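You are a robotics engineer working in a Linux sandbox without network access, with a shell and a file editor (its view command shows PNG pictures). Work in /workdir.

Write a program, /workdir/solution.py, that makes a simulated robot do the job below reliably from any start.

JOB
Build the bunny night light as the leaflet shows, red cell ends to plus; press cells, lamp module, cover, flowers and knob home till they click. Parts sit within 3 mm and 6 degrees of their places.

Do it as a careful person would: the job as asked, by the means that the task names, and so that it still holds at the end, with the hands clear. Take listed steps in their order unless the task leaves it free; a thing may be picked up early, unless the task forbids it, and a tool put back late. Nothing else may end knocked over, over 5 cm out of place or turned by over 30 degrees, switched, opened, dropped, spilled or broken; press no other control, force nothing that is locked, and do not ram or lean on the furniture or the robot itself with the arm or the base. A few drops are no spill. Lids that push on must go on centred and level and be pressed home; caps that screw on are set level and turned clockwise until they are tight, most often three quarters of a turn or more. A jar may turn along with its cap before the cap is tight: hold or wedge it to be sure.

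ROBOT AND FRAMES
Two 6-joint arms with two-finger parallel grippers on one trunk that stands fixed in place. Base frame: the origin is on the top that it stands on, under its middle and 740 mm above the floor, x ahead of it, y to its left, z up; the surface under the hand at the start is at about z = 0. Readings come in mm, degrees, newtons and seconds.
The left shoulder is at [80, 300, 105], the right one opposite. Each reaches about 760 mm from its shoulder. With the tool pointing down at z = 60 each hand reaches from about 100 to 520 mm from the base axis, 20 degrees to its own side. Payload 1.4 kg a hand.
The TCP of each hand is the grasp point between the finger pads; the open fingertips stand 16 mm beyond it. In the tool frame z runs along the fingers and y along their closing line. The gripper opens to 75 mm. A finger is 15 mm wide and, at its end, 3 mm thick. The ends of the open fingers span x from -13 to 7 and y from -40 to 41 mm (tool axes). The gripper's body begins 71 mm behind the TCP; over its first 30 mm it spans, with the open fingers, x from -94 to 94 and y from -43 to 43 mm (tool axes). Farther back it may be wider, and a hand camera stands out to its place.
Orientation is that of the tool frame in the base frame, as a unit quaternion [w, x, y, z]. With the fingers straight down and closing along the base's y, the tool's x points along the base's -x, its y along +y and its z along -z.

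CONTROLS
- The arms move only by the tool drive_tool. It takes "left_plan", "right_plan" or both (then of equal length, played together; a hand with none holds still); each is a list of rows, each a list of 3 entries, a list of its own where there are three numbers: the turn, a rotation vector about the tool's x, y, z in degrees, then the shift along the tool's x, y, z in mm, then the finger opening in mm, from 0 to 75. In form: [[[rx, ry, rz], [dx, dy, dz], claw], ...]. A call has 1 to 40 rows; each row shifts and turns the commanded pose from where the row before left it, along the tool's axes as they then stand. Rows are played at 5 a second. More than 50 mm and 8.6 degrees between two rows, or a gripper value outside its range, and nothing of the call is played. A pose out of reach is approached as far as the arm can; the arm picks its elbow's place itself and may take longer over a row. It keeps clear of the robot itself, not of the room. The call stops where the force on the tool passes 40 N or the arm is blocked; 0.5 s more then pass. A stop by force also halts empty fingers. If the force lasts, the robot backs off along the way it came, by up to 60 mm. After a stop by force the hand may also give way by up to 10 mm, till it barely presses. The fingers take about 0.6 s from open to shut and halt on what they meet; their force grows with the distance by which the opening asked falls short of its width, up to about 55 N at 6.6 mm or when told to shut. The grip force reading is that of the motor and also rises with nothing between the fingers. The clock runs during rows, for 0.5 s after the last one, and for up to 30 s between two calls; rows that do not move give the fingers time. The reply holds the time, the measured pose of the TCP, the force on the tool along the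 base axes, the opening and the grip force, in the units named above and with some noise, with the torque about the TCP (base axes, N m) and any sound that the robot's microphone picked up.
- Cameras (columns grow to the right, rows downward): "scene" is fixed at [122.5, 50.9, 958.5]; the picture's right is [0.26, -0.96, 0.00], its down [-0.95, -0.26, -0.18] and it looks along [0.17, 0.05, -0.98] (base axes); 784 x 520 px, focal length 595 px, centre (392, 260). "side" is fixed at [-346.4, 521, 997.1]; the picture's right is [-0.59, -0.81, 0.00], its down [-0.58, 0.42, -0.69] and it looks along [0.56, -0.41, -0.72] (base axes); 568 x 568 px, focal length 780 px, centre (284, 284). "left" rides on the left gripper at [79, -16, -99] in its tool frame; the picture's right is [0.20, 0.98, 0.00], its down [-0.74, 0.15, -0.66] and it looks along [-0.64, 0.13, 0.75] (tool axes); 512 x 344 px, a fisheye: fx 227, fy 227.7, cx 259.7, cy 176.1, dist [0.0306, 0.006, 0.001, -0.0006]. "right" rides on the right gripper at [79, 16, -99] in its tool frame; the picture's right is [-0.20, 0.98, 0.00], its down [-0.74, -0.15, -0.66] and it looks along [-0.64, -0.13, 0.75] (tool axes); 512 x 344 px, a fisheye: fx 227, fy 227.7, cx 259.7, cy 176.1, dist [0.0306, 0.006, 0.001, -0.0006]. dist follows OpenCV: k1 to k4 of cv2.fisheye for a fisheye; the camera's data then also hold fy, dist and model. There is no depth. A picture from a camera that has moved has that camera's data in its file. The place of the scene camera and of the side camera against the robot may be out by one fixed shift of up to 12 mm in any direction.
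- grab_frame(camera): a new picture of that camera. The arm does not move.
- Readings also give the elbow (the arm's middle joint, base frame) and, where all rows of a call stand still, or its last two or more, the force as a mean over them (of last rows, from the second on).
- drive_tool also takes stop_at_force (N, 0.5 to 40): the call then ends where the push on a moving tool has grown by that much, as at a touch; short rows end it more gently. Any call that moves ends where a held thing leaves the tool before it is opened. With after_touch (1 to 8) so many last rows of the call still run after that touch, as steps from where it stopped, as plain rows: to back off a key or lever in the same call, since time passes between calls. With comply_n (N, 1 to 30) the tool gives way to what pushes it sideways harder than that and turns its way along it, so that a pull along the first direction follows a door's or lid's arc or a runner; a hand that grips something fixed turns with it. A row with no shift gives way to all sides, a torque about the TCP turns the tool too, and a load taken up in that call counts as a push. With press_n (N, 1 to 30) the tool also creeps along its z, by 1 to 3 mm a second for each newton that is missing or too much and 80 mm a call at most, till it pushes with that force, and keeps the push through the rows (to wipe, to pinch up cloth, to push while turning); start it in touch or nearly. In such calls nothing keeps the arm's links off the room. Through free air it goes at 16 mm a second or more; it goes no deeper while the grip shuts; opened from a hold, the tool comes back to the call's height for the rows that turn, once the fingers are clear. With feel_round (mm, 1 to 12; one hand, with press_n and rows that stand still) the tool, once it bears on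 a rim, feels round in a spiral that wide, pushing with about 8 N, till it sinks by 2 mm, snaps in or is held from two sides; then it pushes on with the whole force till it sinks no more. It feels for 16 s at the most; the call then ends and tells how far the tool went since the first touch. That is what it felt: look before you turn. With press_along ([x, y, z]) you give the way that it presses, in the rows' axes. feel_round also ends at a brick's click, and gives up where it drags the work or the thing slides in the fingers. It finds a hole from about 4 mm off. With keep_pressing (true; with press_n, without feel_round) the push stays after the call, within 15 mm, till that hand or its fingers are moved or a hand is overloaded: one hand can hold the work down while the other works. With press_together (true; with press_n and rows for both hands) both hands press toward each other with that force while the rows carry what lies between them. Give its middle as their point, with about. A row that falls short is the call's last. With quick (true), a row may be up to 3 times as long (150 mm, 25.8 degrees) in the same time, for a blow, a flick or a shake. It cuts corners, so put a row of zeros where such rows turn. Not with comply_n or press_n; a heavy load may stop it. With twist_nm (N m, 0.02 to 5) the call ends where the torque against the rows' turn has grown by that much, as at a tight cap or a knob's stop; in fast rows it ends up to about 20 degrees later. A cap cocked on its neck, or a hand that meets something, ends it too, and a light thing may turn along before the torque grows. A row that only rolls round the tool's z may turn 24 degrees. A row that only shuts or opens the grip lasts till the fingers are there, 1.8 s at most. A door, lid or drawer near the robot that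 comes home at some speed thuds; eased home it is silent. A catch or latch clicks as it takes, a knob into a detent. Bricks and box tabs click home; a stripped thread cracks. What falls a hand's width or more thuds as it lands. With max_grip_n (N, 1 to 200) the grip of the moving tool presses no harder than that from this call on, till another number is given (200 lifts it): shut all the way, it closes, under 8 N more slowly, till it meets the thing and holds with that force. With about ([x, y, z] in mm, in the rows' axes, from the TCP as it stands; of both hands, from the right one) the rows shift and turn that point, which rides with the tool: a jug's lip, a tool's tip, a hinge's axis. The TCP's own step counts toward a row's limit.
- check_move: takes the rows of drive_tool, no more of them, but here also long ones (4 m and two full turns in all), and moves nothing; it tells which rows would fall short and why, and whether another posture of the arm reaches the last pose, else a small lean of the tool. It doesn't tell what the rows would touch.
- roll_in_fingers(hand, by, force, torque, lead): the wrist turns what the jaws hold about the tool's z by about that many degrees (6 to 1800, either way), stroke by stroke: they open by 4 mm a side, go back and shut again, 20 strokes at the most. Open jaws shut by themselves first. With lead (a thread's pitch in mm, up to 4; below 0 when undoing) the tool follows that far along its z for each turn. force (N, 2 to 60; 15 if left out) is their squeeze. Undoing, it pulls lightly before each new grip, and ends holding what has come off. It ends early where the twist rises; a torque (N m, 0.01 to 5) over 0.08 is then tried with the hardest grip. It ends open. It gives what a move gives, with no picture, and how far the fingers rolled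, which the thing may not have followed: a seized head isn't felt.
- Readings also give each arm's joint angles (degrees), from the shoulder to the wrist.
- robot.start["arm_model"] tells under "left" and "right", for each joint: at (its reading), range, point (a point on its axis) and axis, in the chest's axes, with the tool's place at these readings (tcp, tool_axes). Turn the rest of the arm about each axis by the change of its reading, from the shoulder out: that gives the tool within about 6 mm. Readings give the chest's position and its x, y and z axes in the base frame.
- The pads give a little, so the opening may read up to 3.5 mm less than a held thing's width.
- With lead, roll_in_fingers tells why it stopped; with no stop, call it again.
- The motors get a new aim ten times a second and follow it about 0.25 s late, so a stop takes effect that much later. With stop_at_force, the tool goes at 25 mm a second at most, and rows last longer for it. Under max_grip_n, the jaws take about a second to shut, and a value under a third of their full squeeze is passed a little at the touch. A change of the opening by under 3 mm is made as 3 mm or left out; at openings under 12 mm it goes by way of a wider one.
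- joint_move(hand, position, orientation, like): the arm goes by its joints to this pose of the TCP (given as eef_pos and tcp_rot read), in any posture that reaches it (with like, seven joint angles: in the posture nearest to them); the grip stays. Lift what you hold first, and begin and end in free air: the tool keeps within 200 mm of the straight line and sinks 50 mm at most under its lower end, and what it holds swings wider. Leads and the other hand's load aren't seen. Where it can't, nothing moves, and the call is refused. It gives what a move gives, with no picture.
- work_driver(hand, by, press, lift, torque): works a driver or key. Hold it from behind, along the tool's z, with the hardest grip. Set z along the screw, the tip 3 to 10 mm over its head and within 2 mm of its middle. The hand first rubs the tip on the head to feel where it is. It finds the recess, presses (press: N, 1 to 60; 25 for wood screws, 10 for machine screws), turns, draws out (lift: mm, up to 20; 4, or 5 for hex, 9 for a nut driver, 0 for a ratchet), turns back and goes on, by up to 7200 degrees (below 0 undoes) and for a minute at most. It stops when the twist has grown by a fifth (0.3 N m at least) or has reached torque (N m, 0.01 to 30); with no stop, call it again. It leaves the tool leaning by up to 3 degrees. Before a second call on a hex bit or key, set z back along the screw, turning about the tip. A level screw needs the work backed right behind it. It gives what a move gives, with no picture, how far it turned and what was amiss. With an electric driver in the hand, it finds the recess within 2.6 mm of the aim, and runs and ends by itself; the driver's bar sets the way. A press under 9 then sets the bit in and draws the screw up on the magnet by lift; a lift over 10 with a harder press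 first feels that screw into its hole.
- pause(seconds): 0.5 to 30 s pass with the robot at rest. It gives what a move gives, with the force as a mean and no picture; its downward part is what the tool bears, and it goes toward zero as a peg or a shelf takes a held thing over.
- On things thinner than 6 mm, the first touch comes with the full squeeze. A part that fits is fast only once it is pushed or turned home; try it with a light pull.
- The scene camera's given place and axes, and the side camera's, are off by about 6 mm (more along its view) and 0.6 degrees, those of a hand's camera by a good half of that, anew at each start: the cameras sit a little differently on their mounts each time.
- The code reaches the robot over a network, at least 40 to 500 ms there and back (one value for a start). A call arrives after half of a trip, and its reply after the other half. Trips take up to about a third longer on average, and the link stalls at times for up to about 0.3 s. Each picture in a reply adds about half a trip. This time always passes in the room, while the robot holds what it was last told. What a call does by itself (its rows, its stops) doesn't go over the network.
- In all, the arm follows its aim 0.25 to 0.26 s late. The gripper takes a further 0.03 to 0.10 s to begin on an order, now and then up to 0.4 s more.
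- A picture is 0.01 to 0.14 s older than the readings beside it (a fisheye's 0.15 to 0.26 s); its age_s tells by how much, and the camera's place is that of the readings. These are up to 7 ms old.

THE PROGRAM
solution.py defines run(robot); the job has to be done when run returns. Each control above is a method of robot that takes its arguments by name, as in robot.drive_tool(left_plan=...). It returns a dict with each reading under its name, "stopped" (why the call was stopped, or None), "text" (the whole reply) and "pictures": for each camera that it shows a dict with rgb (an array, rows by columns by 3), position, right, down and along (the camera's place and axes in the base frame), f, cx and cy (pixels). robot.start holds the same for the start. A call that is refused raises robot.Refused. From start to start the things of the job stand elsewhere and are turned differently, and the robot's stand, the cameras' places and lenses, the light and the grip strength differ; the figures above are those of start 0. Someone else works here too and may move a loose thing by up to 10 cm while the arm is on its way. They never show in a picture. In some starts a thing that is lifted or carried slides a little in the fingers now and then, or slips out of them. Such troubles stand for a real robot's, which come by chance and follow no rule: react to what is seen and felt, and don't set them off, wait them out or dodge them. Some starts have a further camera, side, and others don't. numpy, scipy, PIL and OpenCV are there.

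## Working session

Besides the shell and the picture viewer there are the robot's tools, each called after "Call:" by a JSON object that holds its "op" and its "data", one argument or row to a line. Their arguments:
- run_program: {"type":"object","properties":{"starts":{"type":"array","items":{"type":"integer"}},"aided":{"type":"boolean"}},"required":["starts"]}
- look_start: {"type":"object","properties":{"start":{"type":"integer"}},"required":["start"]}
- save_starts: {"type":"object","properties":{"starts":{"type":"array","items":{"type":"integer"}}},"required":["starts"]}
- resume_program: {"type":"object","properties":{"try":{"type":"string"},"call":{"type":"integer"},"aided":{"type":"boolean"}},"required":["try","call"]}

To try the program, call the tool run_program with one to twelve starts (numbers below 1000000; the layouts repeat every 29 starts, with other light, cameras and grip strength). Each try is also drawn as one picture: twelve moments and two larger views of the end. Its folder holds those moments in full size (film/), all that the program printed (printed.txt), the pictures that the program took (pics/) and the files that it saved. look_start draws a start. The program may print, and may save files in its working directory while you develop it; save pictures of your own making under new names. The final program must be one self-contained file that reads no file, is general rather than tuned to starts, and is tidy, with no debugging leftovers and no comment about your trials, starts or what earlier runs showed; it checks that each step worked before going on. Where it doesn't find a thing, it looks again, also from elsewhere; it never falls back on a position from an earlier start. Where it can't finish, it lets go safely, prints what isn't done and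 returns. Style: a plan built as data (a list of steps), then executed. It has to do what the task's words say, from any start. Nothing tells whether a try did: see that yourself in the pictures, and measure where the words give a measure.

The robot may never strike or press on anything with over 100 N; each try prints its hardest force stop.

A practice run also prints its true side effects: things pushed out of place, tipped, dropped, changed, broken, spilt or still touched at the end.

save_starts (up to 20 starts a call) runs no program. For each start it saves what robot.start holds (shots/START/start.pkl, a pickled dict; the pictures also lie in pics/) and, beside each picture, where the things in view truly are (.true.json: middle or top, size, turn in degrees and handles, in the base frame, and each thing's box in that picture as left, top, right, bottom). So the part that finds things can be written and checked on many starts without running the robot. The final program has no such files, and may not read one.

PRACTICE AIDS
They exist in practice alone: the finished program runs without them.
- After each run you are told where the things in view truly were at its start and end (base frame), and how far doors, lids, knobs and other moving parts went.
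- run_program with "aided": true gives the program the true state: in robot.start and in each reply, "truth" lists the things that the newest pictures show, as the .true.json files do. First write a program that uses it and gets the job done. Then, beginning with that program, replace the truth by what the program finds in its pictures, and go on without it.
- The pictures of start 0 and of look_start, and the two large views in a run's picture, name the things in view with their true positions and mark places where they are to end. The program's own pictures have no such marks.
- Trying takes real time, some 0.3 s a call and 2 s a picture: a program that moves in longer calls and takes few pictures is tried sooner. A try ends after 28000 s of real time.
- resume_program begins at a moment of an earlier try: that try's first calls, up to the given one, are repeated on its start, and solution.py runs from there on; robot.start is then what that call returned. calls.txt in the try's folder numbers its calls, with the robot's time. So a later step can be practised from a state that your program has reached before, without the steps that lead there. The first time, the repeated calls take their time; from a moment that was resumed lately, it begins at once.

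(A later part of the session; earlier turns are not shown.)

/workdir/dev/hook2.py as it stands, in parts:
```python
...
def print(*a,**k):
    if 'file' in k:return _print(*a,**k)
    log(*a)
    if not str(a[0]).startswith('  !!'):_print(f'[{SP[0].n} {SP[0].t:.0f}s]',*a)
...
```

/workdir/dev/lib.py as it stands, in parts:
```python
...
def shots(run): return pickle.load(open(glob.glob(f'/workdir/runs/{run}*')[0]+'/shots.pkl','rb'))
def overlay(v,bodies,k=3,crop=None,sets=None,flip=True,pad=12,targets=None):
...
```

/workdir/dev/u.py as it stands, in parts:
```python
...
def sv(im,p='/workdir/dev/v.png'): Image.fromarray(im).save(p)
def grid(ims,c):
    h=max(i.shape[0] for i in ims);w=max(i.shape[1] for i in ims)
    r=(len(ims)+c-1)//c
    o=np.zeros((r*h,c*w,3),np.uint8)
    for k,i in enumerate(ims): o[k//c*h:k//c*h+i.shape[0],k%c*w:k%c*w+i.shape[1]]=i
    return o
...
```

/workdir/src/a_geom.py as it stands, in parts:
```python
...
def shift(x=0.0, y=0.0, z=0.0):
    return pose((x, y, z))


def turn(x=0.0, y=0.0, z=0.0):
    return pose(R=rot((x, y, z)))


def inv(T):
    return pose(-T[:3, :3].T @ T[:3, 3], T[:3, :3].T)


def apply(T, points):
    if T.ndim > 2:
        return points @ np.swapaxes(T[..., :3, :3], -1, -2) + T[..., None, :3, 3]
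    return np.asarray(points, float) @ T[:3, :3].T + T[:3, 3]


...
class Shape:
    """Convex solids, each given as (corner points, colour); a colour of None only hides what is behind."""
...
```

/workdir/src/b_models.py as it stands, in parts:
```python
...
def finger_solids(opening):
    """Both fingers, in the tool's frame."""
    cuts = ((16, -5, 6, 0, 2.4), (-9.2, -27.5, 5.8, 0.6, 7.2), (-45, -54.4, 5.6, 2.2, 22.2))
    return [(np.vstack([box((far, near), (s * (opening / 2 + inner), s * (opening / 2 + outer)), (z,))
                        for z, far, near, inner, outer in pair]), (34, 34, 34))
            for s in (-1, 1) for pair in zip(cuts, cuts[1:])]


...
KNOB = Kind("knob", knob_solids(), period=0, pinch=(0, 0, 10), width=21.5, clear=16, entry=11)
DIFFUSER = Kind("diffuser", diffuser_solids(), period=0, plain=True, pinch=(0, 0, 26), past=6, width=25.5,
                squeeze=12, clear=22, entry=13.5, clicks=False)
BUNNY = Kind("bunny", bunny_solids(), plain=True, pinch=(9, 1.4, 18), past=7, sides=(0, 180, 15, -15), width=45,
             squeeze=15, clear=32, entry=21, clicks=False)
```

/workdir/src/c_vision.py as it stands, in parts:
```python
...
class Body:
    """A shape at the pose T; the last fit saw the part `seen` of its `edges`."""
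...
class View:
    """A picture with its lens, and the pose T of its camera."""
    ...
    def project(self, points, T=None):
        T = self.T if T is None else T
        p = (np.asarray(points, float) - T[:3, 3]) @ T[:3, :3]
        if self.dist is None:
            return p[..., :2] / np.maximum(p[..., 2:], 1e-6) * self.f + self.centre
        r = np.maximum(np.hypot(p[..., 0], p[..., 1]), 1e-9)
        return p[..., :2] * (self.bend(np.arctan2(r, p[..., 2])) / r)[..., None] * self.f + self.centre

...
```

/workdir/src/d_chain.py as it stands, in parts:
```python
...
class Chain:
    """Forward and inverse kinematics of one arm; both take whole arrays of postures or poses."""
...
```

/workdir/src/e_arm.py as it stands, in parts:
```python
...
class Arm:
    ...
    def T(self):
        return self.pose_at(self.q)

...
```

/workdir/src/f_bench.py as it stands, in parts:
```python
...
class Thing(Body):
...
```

```bash
cd /workdir && sed -n '14,75p' runs/014_start0/log.txt | cut -c1-200
```

```text
  3    9.2   find bunny [209.1 201.2  49.7] yaw -73.8 tilt 0.0 TRUE [217.0, 200.0, 47.0] yaw -71.0 tilt 0 z [9.0, 86.0] seen 0.96
  3    9.2 PICK right effort 3 tool [ 0. -0. -1.] cell [ 337.  -114.9   15.8] yaw -86.5 tilt 0.0 TRUE [343.0, -115.0, 16.0] yaw -87.0 tilt 0 z [9.0, 23.0]
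  5   27.2   look#1 r jump [-3.4  1.2 -0.1  1.  -0.2 -0.8] fitt100 base44 cell68 cell85 flow75 flow87 flow84 diff96 knob25 
  7   30.5   look#2 r jump [-1.3 -0.3  0.1  0.   0.  -0.1] fitt100 base55 cell67 cell76 flow84 flow82 flow89 diff92 knob27 
 10   36.3   look#3 r jump [ 0.5 -0.7 -0.1 -0.  -0.1 -0.2] fitt99 base7 cell50 cell73 flow74 flow81 flow77 diff97 knob31 
 13   42.1   look#4 r jump [-0.2  0.4 -0.1 -0.1  0.1  0.1] fitt100 base12 cell49 cell80 flow86 flow82 diff94 knob31 
 15   45.0   picked w 13.0 grip err [ 0.1  0.  -0.5 -0.1 -0.1  0.3]
 15   45.0 INSERT base [303.6  30.4  29. ] yaw -90.7 tilt 0.0 TRUE [306.0, 31.0, 29.0] yaw -91.0 tilt 0 z [0.0, 58.0]
 17   49.3   look#5 r jump [ 0.1  2.3 -2.9  0.1  0.  -0. ] fitt91 cove97 base92 | held 0.69/72
 20   55.0   look#6 r jump [0.4 0.1 0.1 0.1 0.  0.1] fitt90 cove100 base92 | held 0.69/72
 23   64.0   rest -3.3 off [-0.2  0.2  4.7] ang [ 0.2 -0.   0.2] F [-0.4, -0.7, -0.2] w 13.0
 24   67.5   !! 24 67.5 ['heard: snap']
 24   67.5   press True off [-0.6 -0.2 -2.5] ang [0.3 0.2 0.1] F [-1.3, -0.6, 11.3] w 12.8
 25   70.5   rest -0.8 off [-0.5  0.4 -0.8] ang [ 0.3 -0.1  0.2] F [1.3, 1.5, 3.6] w 12.8
 28   73.5   look#7 r jump [-0.3  0.  -0.7 -0.1  0.1 -0. ] fitt95 cove100 base89 cell61 
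 28   73.5 DONE cell [333.6  30.1  25.1] yaw -90.8 tilt 0.1 TRUE [337.0, 30.0, 25.0] yaw -91.0 tilt 1 z [18.0, 32.0] | base [302.6  30.6  29. ] yaw -90.8 tilt 0.1 TRUE [306.0, 30.0, 29.0] yaw -91.0 ti
 28   73.5 PICK right effort 3 tool [ 0. -0. -1.] cell [ 294.7 -117.5   15.9] yaw -86.4 tilt 0.0 TRUE [297.0, -118.0, 16.0] yaw -86.0 tilt 0 z [9.0, 23.0]
 30   78.5   look#8 r jump [-0.1  0.4  0.5  0.  -0.   0.3] fitt99 base62 cell62 lamp100 flow85 flow91 diff70 knob38 
 32   81.8   look#9 r jump [ 0.2 -0.   0.   0.  -0.1 -0.1] fitt100 base0 cell51 lamp100 flow78 flow82 diff68 knob40 
 34   84.5   picked w 13.0 grip err [-0.2  0.   0.5 -0.   0.1  0. ]
 34   84.5 INSERT base [302.7  30.6  29. ] yaw -90.7 tilt 0.1 TRUE [306.0, 30.0, 29.0] yaw -91.0 tilt 0 z [0.0, 58.0]
 36   88.6   look#10 r jump [ 0.8 -0.6 -1.6  0.1 -0.2 -0. ] fitt99 cove98 base84 | held 0.69/71
 40   96.6   look#11 r jump [-1.3  1.1 -0.7 -0.   0.   0.1] fitt99 cove100 base84 | held 0.81/72
 43  102.2   look#12 r jump [ 0.6 -0.2 -0.  -0.1 -0.1 -0.1] fitt100 cove100 base83 | held 0.79/72
 46  110.8   rest -3.2 off [-0.6 -0.8  4.8] ang [0.1 0.2 0.4] F [-0.3, 1.2, 0.5] w 13.0
 47  114.0   !! 47 114.0 ['heard: snap']
 47  114.0   press True off [-1.3 -1.1 -2.6] ang [0.3 0.2 0.4] F [-1.2, -1.7, 10.7] w 13.0
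 48  116.9   rest -1.5 off [-1.1 -0.7 -1.5] ang [0.1 0.2 0.4] F [-0.3, -1.0, -0.1] w 13.0
 51  119.4   look#13 r jump [-0.5  0.7 -0.7  0.2 -0.1  0.2] fitt100 cove100 base80 cell61 
 51  119.4 DONE cell [271.3  30.8  25.1] yaw -90.5 tilt 0.0 TRUE [275.0, 31.0, 25.0] yaw -91.0 tilt 1 z [18.0, 32.0] | base [302.2  30.6  29.1] yaw -90.5 tilt 0.0 TRUE [306.0, 31.0, 29.0] yaw -91.0 ti
 51  119.4 PICK right effort 0 tool [ 0.  0. -1.] lamp module [ 316.2 -211.4   28. ] yaw 93.2 tilt 0.0 TRUE [319.0, -211.0, 25.0] yaw -87.0 tilt 0 z [2.0, 48.0]
 53  127.3   look#14 r jump [-0.8 -0.   0.9 -0.1 -0.1  0.2] fitt99 lamp94 flow80 flow85 flow86 diff85 knob48 
 56  133.4   look#15 r jump [-0.2 -0.3  0.   0.1  0.  -0.1] fitt100 lamp78 flow82 flow83 diff83 knob62 
 58  136.0   picked w 14.3 grip err [-0.1 -0.1  1.1  0.2 -0.1 -0.3]
 58  136.0 INSERT base [302.3  30.8  29.1] yaw -90.4 tilt 0.0 TRUE [306.0, 31.0, 29.0] yaw -91.0 tilt 0 z [0.0, 58.0]
 61  146.6   look#16 r jump [-0.  -0.8 -1.  -0.2  0.1 -0.2] fitt100 cove100 base79 cove100 | held 0.61/95
 65  154.6   look#17 r jump [-0.7  0.4  0.2  0.1  0.   0.1] fitt97 cove100 base81 cove99 | held 0.65/96
 67  157.8   look#18 r jump [-0.1  0.7  0.1  0.1 -0.   0.1] fitt100 cove100 base79 cove100 | held 0.66/97
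 70  166.0   rest -1.4 off [-1.3 -0.7  5.6] ang [ 0.3  0.2 -0. ] F [-0.6, -0.2, 0.3] w 14.3
 72  171.5   !! 72 171.5 ['heard: snap']
 72  171.5   press True off [-1.5 -2.5 -2.9] ang [0.1 0.7 0.1] F [-0.9, 0.5, 19.3] w 14.3
 73  174.9   rest -0.4 off [-1.4 -0.7 -0.4] ang [0.3 0.2 0.1] F [0.1, 1.1, 2.4] w 14.3
 76  177.6   look#19 r jump [ 0.4  0.4 -0.5  0.1 -0.1 -0.2] fitt97 cove100 base80 cove99 lamp60 
 76  177.6 DONE lamp module [302.1  31.3  42.6] yaw -90.5 tilt 0.1 TRUE [306.0, 31.0, 39.0] yaw 89.0 tilt 0 z [16.0, 62.0] | base [302.1  31.2  30.8] yaw -90.5 tilt 0.1 TRUE [306.0, 31.0, 29.0] yaw -9
 76  177.6 PICK left effort 6 tool [ 0.  0. -1.] cover [376.1 248.   31.8] yaw -89.0 tilt 0.1 TRUE [381.0, 245.0, 32.0] yaw -89.0 tilt 0 z [9.0, 55.0]
 79  191.2   look#20 l jump [-2.4  4.3  2.8 -1.3  4.6 -0.3] cove100 base61 cove88 
 81  194.3   look#21 l jump [-1.3  0.4  0.1  0.2  0.1 -0. ] cove100 base55 cove94 
 83  197.5   look#22 l jump [-0.2 -0.2 -0.2  0.  -0.  -0. ] cove100 base57 cove85 
 85  200.5   picked w 38.3 grip err [ 0.3 -0.   0.3  0.   0.1  0. ]
 85  200.5 INSERT base [302.9  31.   30.8] yaw -90.7 tilt 0.1 TRUE [306.0, 31.0, 29.0] yaw -91.0 tilt 0 z [0.0, 58.0]
 87  205.2   look#23 l jump [ 1.5 -2.4 -0.3  0.1 -0.1 -0.3] fitt100 cove100 base81 flow86 flow72 knob76 bunn76 | held 0.93/450
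 91  214.9   look#24 l jump [ 2.1 -0.  -0.7  0.1 -0.   0. ] fitt91 cove99 base100 flow76 flow89 flow79 diff65 knob72 bunn31 | held 0.91/450
 95  223.1   look#25 l jump [-0.7  0.   0.1  0.2  0.2 -0. ] fitt98 cove99 base93 flow76 flow86 flow82 diff50 knob86 bunn37 | held 0.90/450
 98  228.8   look#26 l jump [ 0.1  0.2 -0.2 -0.  -0.  -0. ] fitt92 cove100 base99 flow88 flow83 flow79 diff64 knob75 bunn40 | held 0.90/453
101  240.1   rest -4.4 off [-0.5  0.   2.6] ang [0.4 0.2 0. ] F [0.5, -0.6, -1.1] w 38.3
103  244.6   !! 103 244.6 ['heard: snap']
103  244.6   press True off [-0.6  0.  -2.7] ang [ 0.5 -0.2 -0.1] F [-0.9, 0.8, 18.0] w 38.3
104  247.9   rest 0.1 off [ 0.6 -0.2  0.1] ang [ 0.  -0.2 -0.1] F [0.5, 1.2, 1.3] w 38.3
107  250.4   look#27 l jump [-0.6 -0.  -0.5 -0.  -0.1  0.2] fitt98 cove95 base90 flow91 flow77 flow79 diff15 knob83 bunn39 cove97 
107  250.4 DONE cover [303.2  31.   36.8] yaw -90.9 tilt 0.1 TRUE [306.0, 31.0, 37.0] yaw -91.0 tilt 0 z [14.0, 60.0] | base [303.2  31.   30.8] yaw -90.9 tilt 0.1 TRUE [306.0, 31.0, 29.0] yaw -91.0 t
107  250.4 PICK right effort 6 tool [ 0. -0. -1.] flower [ 454.4 -213.3   20.4] yaw 34.0 tilt 0.0 TRUE [457.0, -213.0, 16.0] yaw -87.0 tilt 0 z [3.0, 29.0]
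111  267.3   look#28 r jump [-0.6  0.2  2.1  0.1  0.1  0.1] fitt87 flow79 flow84 flow78 diff42 knob31 
```

View /workdir/runs/014_start0/film.png

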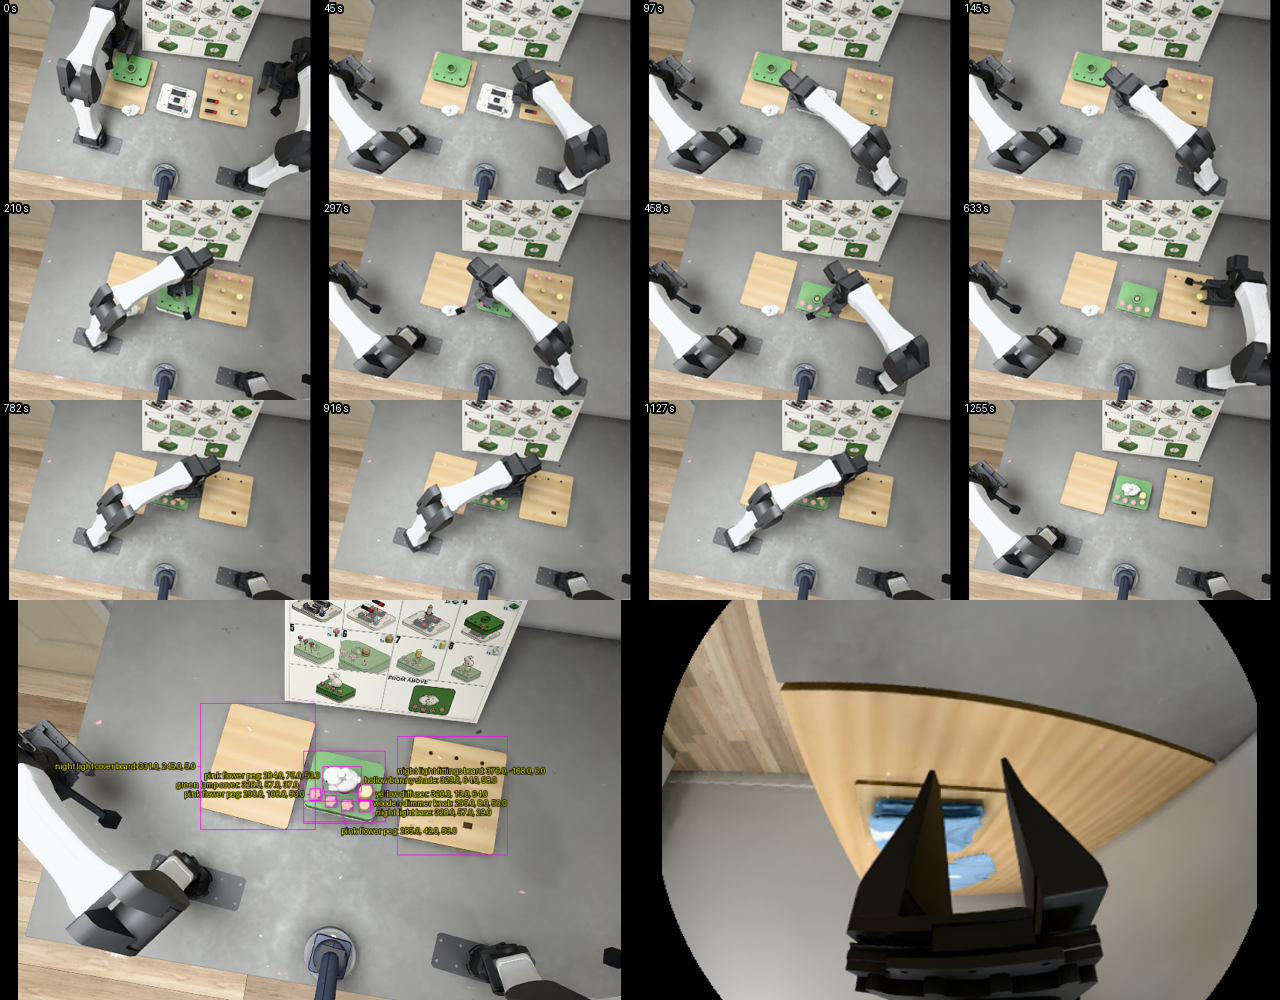

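```bash
cd /workdir && grep -v '^ *[0-9]* *[0-9.]*   look' runs/014_start0/log.txt | sed -n '46,200p' | cut -c1-175 | awk 'NR<=75'; echo; awk '$1>=180 && $1<=215 || $1>=264 && $1<=330' runs/014_start0/log.txt | grep look | cut -c1-170
```

```text
107  250.4 DONE cover [303.2  31.   36.8] yaw -90.9 tilt 0.1 TRUE [306.0, 31.0, 37.0] yaw -91.0 tilt 0 z [14.0, 60.0] | base [303.2  31.   30.8] yaw -90.9 tilt 0.1 TRUE [306.0
107  250.4 PICK right effort 6 tool [ 0. -0. -1.] flower [ 454.4 -213.3   20.4] yaw 34.0 tilt 0.0 TRUE [457.0, -213.0, 16.0] yaw -87.0 tilt 0 z [3.0, 29.0]
115  273.3   picked w 20.5 grip err [ 0.6  0.   1.3 -0.1  0.2 -0.2]
115  273.3 INSERT base [303.2  31.   30.8] yaw -90.8 tilt 0.1 TRUE [306.0, 31.0, 29.0] yaw -91.0 tilt 0 z [0.0, 58.0]
128  305.2   rest -0.2 off [0.3 0.3 5.8] ang [-0.1  0.2 -0. ] F [1.2, 2.0, 3.4] w 20.5
129  308.7   !! 129 308.7 ['heard: snap']
129  308.7   press True off [ 0.5 -0.  -0.3] ang [-0.2 -0.2  0. ] F [-0.7, -1.1, 12.6] w 20.5
130  312.1   rest 1.5 off [0.6 0.8 1.5] ang [ 0.  -0.1 -0.1] F [0.0, -1.1, 1.7] w 20.5
133  314.6 DONE flower [268.1  83.2  57.3] yaw -90.9 tilt 0.1 TRUE [271.0, 83.0, 53.0] yaw 147.0 tilt 4 z [39.0, 67.0] | base [303.4  30.7  34.5] yaw -90.9 tilt 0.1 TRUE [306.
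133  314.6 PICK right effort 3 tool [ 0.  0. -1.] flower [ 451.8 -158.7   20.4] yaw 34.0 tilt 0.0 TRUE [455.0, -158.0, 16.0] yaw -87.0 tilt 0 z [3.0, 29.0]
140  329.4   picked w 21.1 grip err [-0.1 -0.   0.4  0.1 -0.  -0.2]
140  329.4 INSERT base [303.5  30.7  34.5] yaw -90.8 tilt 0.1 TRUE [306.0, 31.0, 29.0] yaw -91.0 tilt 0 z [0.0, 58.0]
156  367.0   rest -1.0 off [ 1.  -1.1  5. ] ang [-0.2  0.1 -0.1] F [-2.2, -1.8, -0.7] w 20.9
157  370.2   !! 157 370.2 ['heard: snap']
157  370.2   press True off [ 0.6 -0.6 -0.8] ang [-0.1  0.3  0. ] F [-0.3, -1.2, 12.7] w 20.9
158  373.1   rest 0.3 off [ 0.4 -0.6  0.3] ang [ 0.1 -0.  -0.1] F [-0.3, -1.5, 3.1] w 20.9
161  375.4 DONE flower [260.6  50.5  57.4] yaw -150.8 tilt 0.1 TRUE [263.0, 51.0, 53.0] yaw 88.0 tilt 2 z [39.0, 67.0] | base [303.5  30.8  34.5] yaw -90.8 tilt 0.1 TRUE [306.
161  375.4 PICK right effort 1 tool [ 0. -0. -1.] flower [ 448.3 -103.5   20.4] yaw 33.6 tilt 0.0 TRUE [451.0, -103.0, 16.0] yaw -87.0 tilt 0 z [3.0, 29.0]
167  387.1   picked w 20.9 grip err [-0.1  0.   0.5 -0.  -0.1  0. ]
167  387.1 INSERT base [303.5  30.8  34.5] yaw -90.9 tilt 0.1 TRUE [306.0, 31.0, 29.0] yaw -91.0 tilt 0 z [0.0, 58.0]
178  411.6   rest 0.1 off [0.2 0.2 6.1] ang [ 0.1 -0.1  0. ] F [-0.5, 0.4, 2.0] w 20.9
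179  414.2   !! 179 414.2 ['heard: snap']
179  414.2   press True off [-0.4  1.1 -0.4] ang [ 0.1  0.2 -0. ] F [1.0, 0.0, 13.4] w 20.9
180  417.1   rest 0.6 off [0.1 0.1 0.6] ang [ 0.3  0.1 -0. ] F [0.1, -1.1, 0.1] w 20.9
183  419.6 DONE flower [260.1  17.8  57.5] yaw 29.0 tilt 0.1 TRUE [263.0, 18.0, 53.0] yaw -91.0 tilt 0 z [40.0, 66.0] | base [303.5  31.   34.5] yaw -91.0 tilt 0.1 TRUE [306.0
183  419.6 PICK right effort 0 tool [-0.  0. -1.] knob [ 395.1 -147.2   17.2] yaw 2.0 tilt 0.0 TRUE [397.0, -146.0, 18.0] yaw -87.0 tilt 0 z [9.0, 26.0]
185  426.1   find knob NONE
185  426.1 knob: the knob is not where it was
189  434.9   scene#48 fitt100 cove100 base93 diff82 bunn90
189  434.9   find knob [ 322.9 -192.7   17.2] yaw 0.9 tilt 0.0 TRUE [325.0, -192.0, 18.0] yaw -23.0 tilt 0 z [9.0, 26.0] seen 0.91
189  434.9 PICK right effort 0 tool [-0.  0. -1.] knob [ 322.9 -192.7   17.2] yaw 0.9 tilt 0.0 TRUE [325.0, -192.0, 18.0] yaw -23.0 tilt 0 z [9.0, 26.0]
195  448.5   picked w 20.7 grip err [-0.1 -0.1  1.2  0.3  0.1 -0.8]
195  448.5 INSERT base [303.5  31.1  34.5] yaw -91.0 tilt 0.1 TRUE [306.0, 31.0, 29.0] yaw -91.0 tilt 0 z [0.0, 58.0]
203  466.3   rest -1.6 off [-0.6 -2.9  9.4] ang [-0.8 -0.  -0.1] F [1.8, 0.8, 3.8] w 20.7
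206  472.7   press False off [-2.9 -5.2 -3.5] ang [-1.8  0.2  0.2] F [1.7, -0.6, 27.9] w 20.7
214  490.0   rest -3.4 off [ 0.  -2.4  7.6] ang [-0.6 -0.1 -0.1] F [0.9, -0.2, 2.3] w 20.7
217  496.4   press False off [-2.5 -3.3 -0.1] ang [-1.1 -0.1 -0.1] F [0.7, -0.2, 28.6] w 20.7
225  515.0   rest -4.5 off [ 1.1 -3.9  6.5] ang [-1.  -0.  -0.3] F [1.0, 0.8, 0.8] w 20.7
228  521.4   press False off [-1.2 -5.6 -5.1] ang [-1.9 -0.2  0.2] F [-1.2, 0.4, 25.8] w 20.7
234  535.2   rest -3.3 off [-1.7 -1.4  7.7] ang [-0.6  0.   0.1] F [1.0, 0.6, 0.7] w 20.7
237  541.5   press False off [-3.9 -3.3 -0.2] ang [-1.4  0.2  0.2] F [-0.6, 0.3, 28.5] w 20.7
243  555.2   rest -3.9 off [-0.3 -0.8  7.2] ang [-0.7 -0.   0.3] F [0.2, -0.2, 0.3] w 20.7
246  561.6   press False off [-2.5 -3.4 -0.2] ang [-1.3  0.   0.3] F [-0.8, 0.4, 28.8] w 20.7
260  591.3   rest -3.9 off [-1.5 -3.3  7.1] ang [-0.8 -0.   0.3] F [0.7, -0.1, 1.7] w 20.7
263  597.6   press False off [-3.7 -5.3 -0.3] ang [-1.6  0.1  0.1] F [0.3, -1.0, 28.4] w 20.7
264  600.5 knob: the knob would not go home
265  602.0 INSERT base [303.5  31.5  34.5] yaw -91.0 tilt 0.1 TRUE [306.0, 31.0, 29.0] yaw -91.0 tilt 0 z [0.0, 58.0]
272  616.5   rest -5.1 off [ 0.6 -2.7  5.9] ang [-0.8 -0.1  0.1] F [0.4, -0.4, -0.1] w 20.7
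274  621.0   !! 274 621.0 ['heard: snap']
274  621.0   press True off [ 0.8 -3.8 -5.4] ang [-1.2 -0.7 -0.1] F [-0.3, 0.7, 19.2] w 20.7
275  624.2   rest -3.5 off [ 0.7 -2.5 -3.5] ang [-0.6 -0.4 -0. ] F [-0.6, -0.2, 3.7] w 20.7
278  627.6 DONE knob [268.5 -15.9  55.4] yaw 29.0 tilt 0.1 TRUE [271.0, -16.0, 56.0] yaw -3.0 tilt 0 z [48.0, 65.0] | base [303.6  31.5  34.5] yaw -91.0 tilt 0.1 TRUE [306.0, 
278  627.6 PICK right effort 1 tool [-0. -0. -1.] diffuser [ 381.1 -212.9   26.3] yaw -4.9 tilt 0.0 TRUE [384.0, -212.0, 27.0] yaw -85.0 tilt 0 z [9.0, 44.0]
284  640.8   picked w 25.3 grip err [ 1.  -0.  -0.7  0.  -0.  -0.1]
284  640.8 INSERT base [303.6  31.5  34.5] yaw -91.0 tilt 0.1 TRUE [306.0, 31.0, 29.0] yaw -91.0 tilt 0 z [0.0, 58.0]
285  649.6 diffuser: row 14 steps farther than a row can; nothing moved
285  649.6 diffuser: row 1 steps farther than a row can; nothing moved
286  651.5 INSERT base [303.6  31.5  34.5] yaw -91.0 tilt 0.1 TRUE [306.0, 31.0, 29.0] yaw -91.0 tilt 0 z [0.0, 58.0]
304  696.1   rest -8.4 off [-0.8 -2.4  5.1] ang [-1.1  0.  -0.2] F [-0.7, -0.2, 0.3] w 25.3
306  700.7   rest -6.3 off [-0.7 -3.3  1.2] ang [-1.  -0.1  0.1] F [-0.7, -0.6, -0.7] w 25.3
308  705.2   rest 0.3 off [-0.6 -2.5  0.3] ang [-0.4 -0.3  0. ] F [0.6, -0.6, 2.8] w 25.3
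309  707.9   rest 0.6 off [-0.6 -2.   0.6] ang [-0.3 -0.2  0. ] F [1.3, 0.1, 2.4] w 25.3
312  710.6 DONE diffuser [303.5  31.6  63.4] yaw 28.9 tilt 0.1 TRUE [307.0, 29.0, 64.0] yaw -52.0 tilt 0 z [46.0, 81.0] | base [303.5  31.6  40.4] yaw -91.1 tilt 0.1 TRUE [328
312  710.6 PICK left effort 4 tool [ 0.  0. -1.] bunny [213.3 200.   49.7] yaw -74.4 tilt 0.0 TRUE [217.0, 200.0, 47.0] yaw -71.0 tilt 0 z [9.0, 86.0]
315  725.4   find bunny [215.6 200.8  40.7] yaw -72.0 tilt 0.0 TRUE [217.0, 200.0, 47.0] yaw -71.0 tilt 0 z [9.0, 86.0] seen 0.71
315  725.4 bunny: the bunny is not where it was
317  729.2 PICK left effort 3 tool [-0. -0. -1.] bunny [215.6 200.8  40.7] yaw -72.0 tilt 0.0 TRUE [217.0, 200.0, 47.0] yaw -71.0 tilt 0 z [9.0, 86.0]
324  743.7   picked w 42.2 grip err [ 0.1  0.   0.5 -0.1  0.1 -0.1]
324  743.7 INSERT base [303.5  31.6  40.4] yaw -91.2 tilt 0.1 TRUE [328.0, 58.0, 29.0] yaw -88.0 tilt 0 z [0.0, 58.0]
326  748.4   find base [325.4  58.3  40.3] yaw -88.3 tilt 0.0 TRUE [328.0, 58.0, 29.0] yaw -88.0 tilt 0 z [0.0, 58.0] seen 0.79
326  748.4 bunny: the base is not where it was
327  751.4 INSERT base [325.4  58.3  40.3] yaw -88.3 tilt 0.0 TRUE [328.0, 58.0, 29.0] yaw -88.0 tilt 0 z [0.0, 58.0]
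341  780.4   rest -4.4 off [ 1.5 -0.8 16.7] ang [ 0.2  0.5 -0.1] F [-0.3, 0.4, -1.1] w 42.2
343  784.7   rest -4.0 off [-0.2 -0.3 11.1] ang [0.2 0.5 0.1] F [-0.8, 1.0, -0.8] w 42.2
345  789.0   rest 7.1 off [-0.9  0.1  7.1] ang [-0.3 -0.5 -0.2] F [0.3, 0.6, 3.2] w 42.2

183  419.6   look#46 r jump [ 0.4 -0.5 -0.6  0.   0.  -0. ] fitt90 cove100 base72 flow69 
185  426.1   look#47 r jump [ 0.5  0.   1.4 -0.1 -0.1  0.1] fitt100 base63 diff79 knob7 
191  442.5   look#49 r jump [-0.  -1.   0.5 -0.1 -0.1  0. ] fitt100 knob61 
193  445.6   look#50 r jump [ 0.1  0.1  0.  -0.  -0.1  0.1] fitt100 knob70 
197  452.6   look#51 r jump [-0.6  0.3 -0.8 -0.2 -0.3  0.1] fitt97 cove100 base85 | held 0.87/39 GRIP [-1.3 -0.1  1.2  0.  -3.5 -0.1]
200  458.1   look#52 r jump [ 0.4  0.1 -0.3 -0.  -0.1  0. ] fitt89 cove100 base87 | held 0.95/39
209  478.7   look#53 r jump [ 0.3 -0.4 -0.6 -0.2 -0.1 -0.1] fitt86 cove100 base86 | held 0.87/38 GRIP [-0.5 -0.1 -3.2 -0.   2.1  0. ]
211  481.8   look#54 r jump [-0.4  0.3  0.1 -0.  -0.   0.1] fitt98 cove99 base90 | held 0.87/38
267  605.1   look#61 r jump [-0.  -0.  -0.3 -0.  -0.2 -0. ] fitt95 cove100 base86 | held 0.86/35
269  608.2   look#62 r jump [-0.   0.  -0.4 -0.1  0.   0.1] fitt99 cove100 base91 | held 0.94/35
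278  627.6   look#63 r jump [ 0.1  0.3 -0.7 -0.  -0.2  0.1] fitt98 cove100 base91 knob80 
280  633.2   look#64 r jump [-0.5 -0.4  2.   0.   0.1  0.1] fitt100 diff91 
282  636.8   look#65 r jump [ 0.1 -0.9 -0.  -0.1 -0.  -0.1] fitt100 diff84 
289  662.7   look#66 r jump [ 0.3 -1.1 -0.8 -0.4 -0.2  0.2] fitt97 cove97 base87 | held 0.67/42
293  671.2   look#67 r jump [-0.  -0.6 -0.1 -0.1 -0.  -0. ] fitt95 cove99 base4 | held 0.96/45 GRIP [-1.4 -0.1  0.   0.3 -2.6  0.5]
297  679.2   look#68 r jump [-0.6  1.1  0.4  0.2  0.1  0. ] fitt91 cove100 base3 | held 0.98/44
301  687.1   look#69 r jump [ 0.3 -0.1 -0.  -0.  -0.1 -0. ] fitt85 cove99 base4 | held 1.00/46
312  710.6   look#70 r jump [ 0.5 -0.5 -0.2 -0.  -0.2 -0.1] fitt86 cove100 base4 diff69 
315  725.4   look#71 l jump [-0.8  0.2 -0.8  0.1  0.3  0. ] cove99 base3 bunn38 
319  732.4   look#72 l jump [ 0.1 -0.1 -0.2  0.   0.  -0. ] cove97 base5 bunn59 
322  739.1   look#73 l jump [ 0.6 -0.1 -0.2  0.1  0.  -0.1] cove98 bunn35 
326  748.4   look#74 l jump [ 0.3 -0.2 -0.   0.   0.   0. ] fitt83 cove99 base2 | held 0.49/115 GRIP [ 0.4  0.5 -2.5  0.1 -0.3  2.2]
329  754.8   look#75 l jump [ 0.1 -0.4  0.3 -0.2 -0.1 -0.1] fitt95 cove98 base81 | held 0.51/112
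```

```bash
cd /workdir/dev && cat > t.py <<'E'
from det1 import *
L=shots('014')['views']
for i in (5,16,30,36,44,49,51,52,53,54,61,62,64,66,67,68,69):
    v=L[i];a=v['arms']['right'];B=[t[1] for t in v['things'] if t[0]=='base'][0]
    print(i,v['n'],a['q'],a['load'],apply(inv(B),(a['T']@a['grip'])[:3,3]),(a['T']@a['grip'])[:3,2],a['T'][:3,2])
st=pickle.load(open('../shots/0/start.pkl','rb'));print(Chain(st,'right').range.T)
ims=[]
for i in (50,51,52,53,66,67):
    v=L[i];a=v['arms']['right'];V=View(v['pic']);V.T=v['T'];k=KNOB if i<60 else DIFFUSER;th=Thing(k)
    th.T=V.T@inv(a['mount'])@a['grip'] if a['load'] else [t[1] for t in v['things'] if t[0]=='knob'][0]
    ims.append(overlay(V,[th,Body(Shape(finger_solids(a['width'])),V.T@inv(a['mount']))],5,crop=(205,120,305,230)))
sv(grid(ims,3))
E
python t.py
```

```text
5 17 [ 53.17  50.21  47.06  84.15  90.15 -37.14] cell [-2.67 32.27 41.85] [0. 0. 1.] [ 0. -0. -1.]
16 61 [ 58.51  36.25  68.63  76.97  90.05 -76.04] lamp module [ 1.95  1.95 39.45] [0.01 0.01 1.  ] [-0.01 -0.01 -1.  ]
30 117 [55.06 40.94 57.12 83.06 90.28 85.2 ] flower [-53.87 -33.58  61.33] [-0.  0.  1.] [ 0.01 -0.   -1.  ]
36 143 [ 61.86  41.62  55.63  84.    89.74 -27.81] flower [-17.58 -43.5   63.13] [0.01 0.03 1.  ] [-0.01 -0.   -1.  ]
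44 173 [ 60.04  33.68  69.9   77.39  90.09 -29.95] flower [ 12.99 -42.37  58.  ] [-0. -0.  1.] [ 0.  0. -1.]
49 191 [ 13.81   8.91 112.31  60.4   90.22  72.13] None [224.12  21.64  25.21] [0. 0. 1.] [-0. -0. -1.]
51 197 [45.96 20.67 87.4  72.97 90.03 76.82] knob [ 47.97 -32.97  68.9 ] [-0.06  0.04  1.  ] [ 0.01 -0.   -1.  ]
52 200 [44.12 21.66 88.27 72.13 86.28 75.16] knob [ 48.2  -33.47  62.24] [-0.  0.  1.] [-0.05  0.03 -1.  ]
53 209 [44.16 21.59 88.2  72.47 86.13 75.33] knob [ 49.42 -33.89  65.89] [ 0.04 -0.01  1.  ] [-0.05  0.03 -1.  ]
54 211 [45.34 20.92 89.56 70.84 88.1  76.54] knob [ 47.72 -34.67  62.16] [0. 0. 1.] [-0.02  0.02 -1.  ]
61 267 [45.37 20.49 88.01 72.82 88.36 76.35] knob [ 49.08 -34.6   71.63] [-0.  0.  1.] [-0.01  0.01 -1.  ]
62 269 [45.36 21.06 89.16 71.3  88.22 76.45] knob [ 48.28 -34.44  62.96] [0. 0. 1.] [-0.02  0.01 -1.  ]
64 280 [ 7.47 16.3  98.39 67.25 89.76 86.6 ] None [245.26  81.2   51.73] [0.01 0.02 1.  ] [-0.01  0.01 -1.  ]
66 289 [46.69 34.4  69.45 86.14 90.32 90.59] diffuser [ 27.55 -21.15  48.62] [0.09 0.12 0.99] [-0.09 -0.12 -0.99]
67 293 [46.63 32.72 68.85 79.43 89.63 92.28] diffuser [-0.27  3.73 60.28] [-0.03  0.04  1.  ] [ 0. -0. -1.]
68 297 [45.64 31.51 69.44 78.27 86.72 90.85] diffuser [-6.39  3.2  69.28] [-0.01 -0.02  1.  ] [-0.01  0.06 -1.  ]
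69 301 [45.51 31.9  68.05 80.29 87.   90.54] diffuser [-2.31  2.54 72.33] [-0.01 -0.01  1.  ] [-0.02  0.05 -1.  ]
[[-148.  -88.    2.  -88.    2. -118.]
 [ 173.  118.  175.   88.  178.  118.]]
```

View /workdir/dev/v.png

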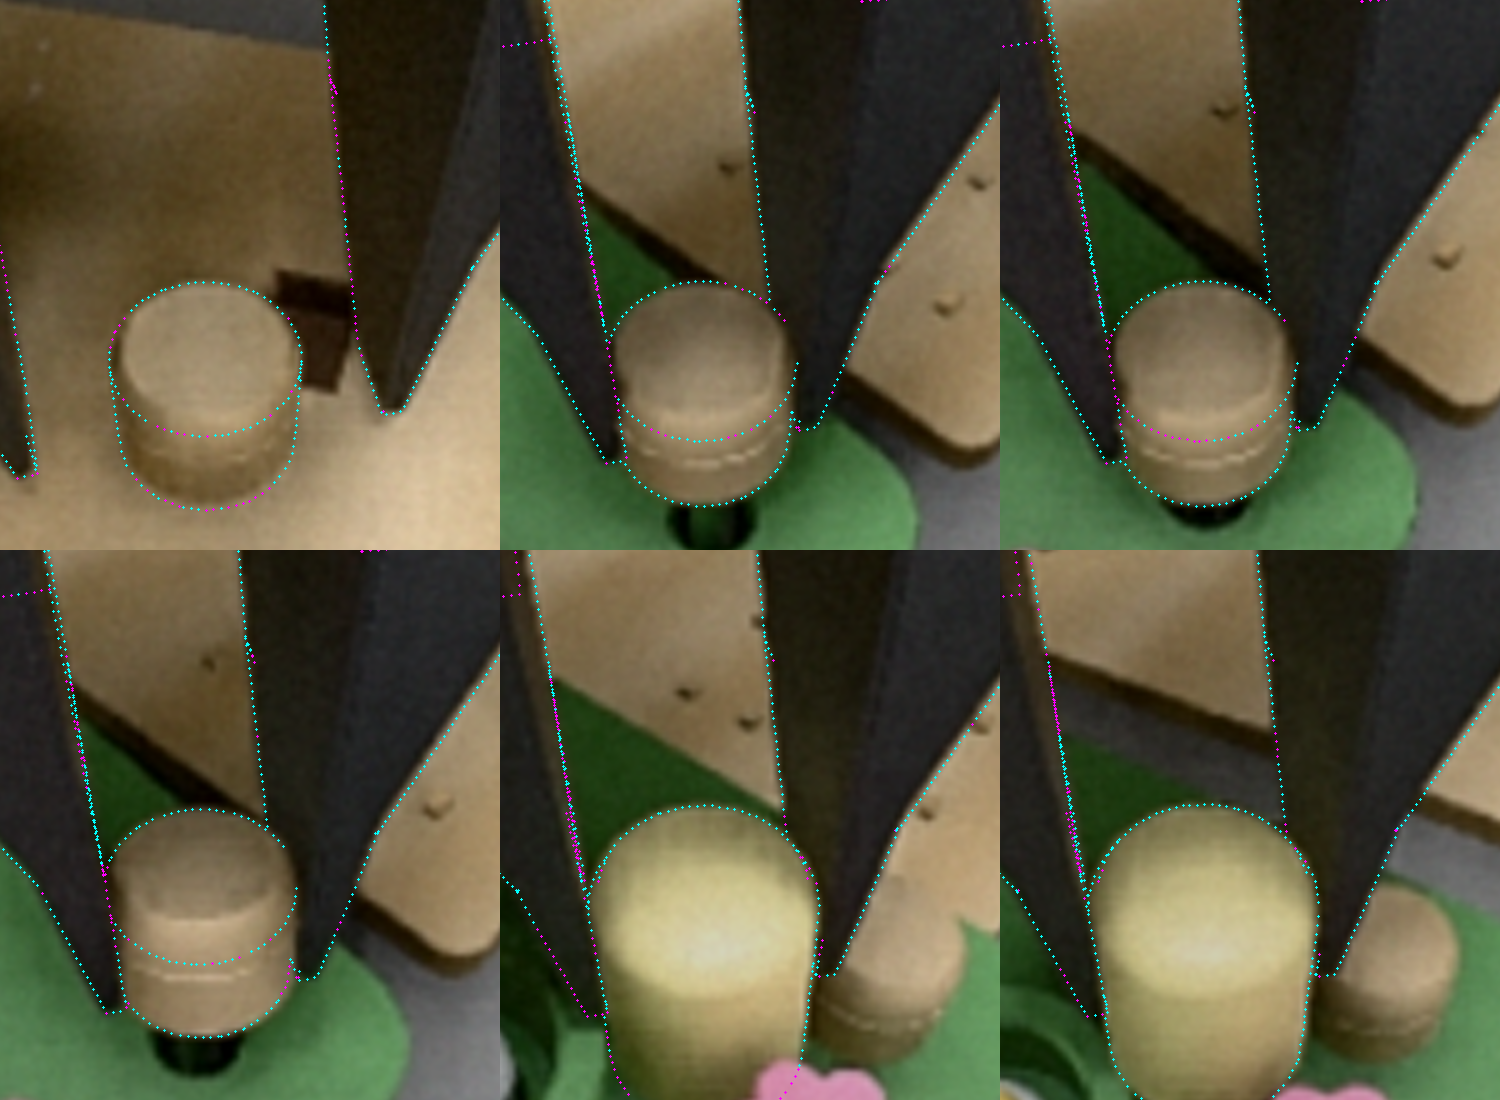

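```bash
cd /workdir/dev && sed -n '80,200p' lib.py; cat bun1.py; cat > t.py <<'E'
from det1 import *
L=shots('011_start0')['views'];ims=[]
for v in L:
    if v['tag'].startswith('bun'):
        V=View(v['pic']);V.T=v['T'];th=Thing(BUNNY);th.T=shift(217,200,9)@turn(z=-71)
        p=V.project(apply(th.T,(0,0,38))).astype(int);c=(p[0]-75,max(p[1]-80,0),p[0]+75,max(p[1]-80,0)+160);print(v['tag'],p)
        ims.append(overlay(V,[th],2,crop=c))
sv(grid(ims,5))
E
python t.py
```

```text
            sets=mfit(views,bodies+extra,(reach*1.5,reach,reach),targets=bodies)
            fr=[x for x in list(views)+bodies if x.give is not None]
            stiff=np.concatenate([x.give for x in fr])**-2
            A=np.diag(np.r_[np.zeros(len(free)),stiff]);bb=np.r_[np.zeros(len(free)),stiff*np.concatenate([gap(x.prior,x.T) for x in fr])]
            for e in sets:
                key=[k for k,b in kb if b is e.body][0]
                allp=np.vstack([s[0] for s in sol[key]])
                # express edge points by the two hull vertices of their edge
                sh=e.body.shape
                a=sh.ends[:,0];d=sh.ends[:,1]-a
                t=np.clip(((e.points[:,None]-a)*d).sum(-1)/(d*d).sum(-1),0,1)
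                i=np.linalg.norm(a+t[...,None]*d-e.points[:,None],axis=-1).argmin(1);t=t[np.arange(len(i)),i]
                own=np.concatenate([np.full(len(s[0]),k) for k,s in enumerate(sol[key])])
                ia=(np.linalg.norm(allp[None]-sh.ends[i,0][:,None],axis=-1)+(own[None]!=sh.owner[i][:,None])).argmin(1);ib=(np.linalg.norm(allp[None]-sh.ends[i,1][:,None],axis=-1)+(own[None]!=sh.owner[i][:,None])).argmin(1)
                er=e.error();J=np.zeros((len(er),len(bb)));p0=e.points
                for j,n in enumerate(free):
                    dq=np.vstack([s[0] for s in pert[n][key]])-allp
                    if not dq.any():continue
                    e.points=p0+dq[ia]*(1-t[:,None])+dq[ib]*t[:,None];J[:,j]=(e.error()-er)/.05
                e.points=p0
                for x,mv in((e.body,lambda T:e.error(T)),(e.view,lambda T:e.error(camera=T))):
                    if x in fr: J[:,len(free)+6*fr.index(x):][:,:6]=np.array([mv(nudge(x.T,d))-er for d in np.eye(6)*.02]).T/.02
                w=e.weight/(1+(er/(.5*reach))**2)**2*4
                A+=(J.T*w)@J;bb+=J.T@(w*er);tot.append(np.c_[er,e.weight])
            n=len(free);K=A[:n,n:]@np.linalg.inv(A[n:,n:])
            H+=A[:n,:n]-K@A[n:,:n];g+=bb[:n]-K@bb[n:]
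        d=np.linalg.solve(H,-g);sd=np.sqrt(np.diag(np.linalg.inv(H)))
        for n,x in zip(free,d):P[n]+=float(np.clip(x,-2,2))
        t=np.vstack(tot)
        if verbose:print(it,'n',len(t),'mad',round(np.median(np.abs(t[t[:,1]>.08,0])),3),'seen',round(((t[:,1]>.08)&(np.abs(t[:,0])<1)).mean(),3),'step',np.abs(d).max().round(2))
    print(', '.join(f'{n}={P[n]:.2f}({s:.2f})' for n,s in zip(free,sd)))
    return P
_g={}
exec(open('/workdir/src/a_geom.py').read()+open('/workdir/dev/head1.py').read(),_g);Kin=_g['Kin'];J6=_g['J6']
np.set_printoptions(precision=2,suppress=True,linewidth=170)
from bun0 import *
FUR=(225,220,212)
E0=dict(body=(11,1,17,23,20,20),head=(-16,-1,42,19,16,16),tail=(32,4,19,6,6,6),ear1=(-2,-4,65,7,6,12),ear2=(4,7,63,8,6,10),ear3=(13,7,60,8,6,6),pawA=(-11,16,5,11,6,5),pawB=(-11,-18,5,11,6,5),chest=(-8,0,22,12,13,16))
P={f'{n}{k}':float(x) for n,e in E0.items() for k,x in enumerate(e)}
for n in('ear1','ear2','ear3','body','head'):P[n+'l']=0.
P.update(ex=-26.5,ey=13.2,ez=44.6,er=2.3,ey2=-14.6,nx=-35,ny=-2,nz=39,nr=1.8)
def make(P):
    s=[(egg([P[f'{n}{k}'] for k in range(3)],[P[f'{n}{k}'] for k in range(3,6)],(0,5*P.get(n+'l',0),0),n=160 if n in('body','head') else 70),FUR) for n in E0]
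    s+=[(egg((P['ex'],y,P['ez']),[P['er']]*3,n=30),(25,25,25)) for y in(P['ey'],P['ey2'])]+[(egg((P['nx'],P['ny'],P['nz']),[P['nr']]*3,n=30),(215,90,110))]
    return dict(bunny=s)
if __name__=='__main__':
    b=Body(Shape(make(P)['bunny'],True),B);board=Body(Shape([(slab(95,120,8,0,9),WOOD)]),BT[-1] if norm(BT[-1][:2,3]-(331,245))<9 else BT[0])
    for v in V:v.give=np.array([.5,.5,.5,.1,.1,.1])
    paramfit(make,P,list(P),[(V,[('bunny',b)],[board])],iters=5,reach=5,prior=1.5,plain=True)
    paramfit(make,P,list(P),[(V,[('bunny',b)],[board])],iters=6,reach=2,prior=1.0,plain=True)
    pickle.dump(P,open('bun1.pkl','wb'));b.shape=Shape(make(P)['bunny'],True)
    sv(grid([overlay(v,[b,board],4,targets=[b]) for v in V],3))Traceback (most recent call last):
  File "/workdir/dev/t.py", line 8, in <module>
    sv(grid(ims,5))
       ~~~~^^^^^^^
  File "/workdir/dev/u.py", line 7, in grid
    h=max(i.shape[0] for i in ims);w=max(i.shape[1] for i in ims)
ValueError: max() iterable argument is empty
```

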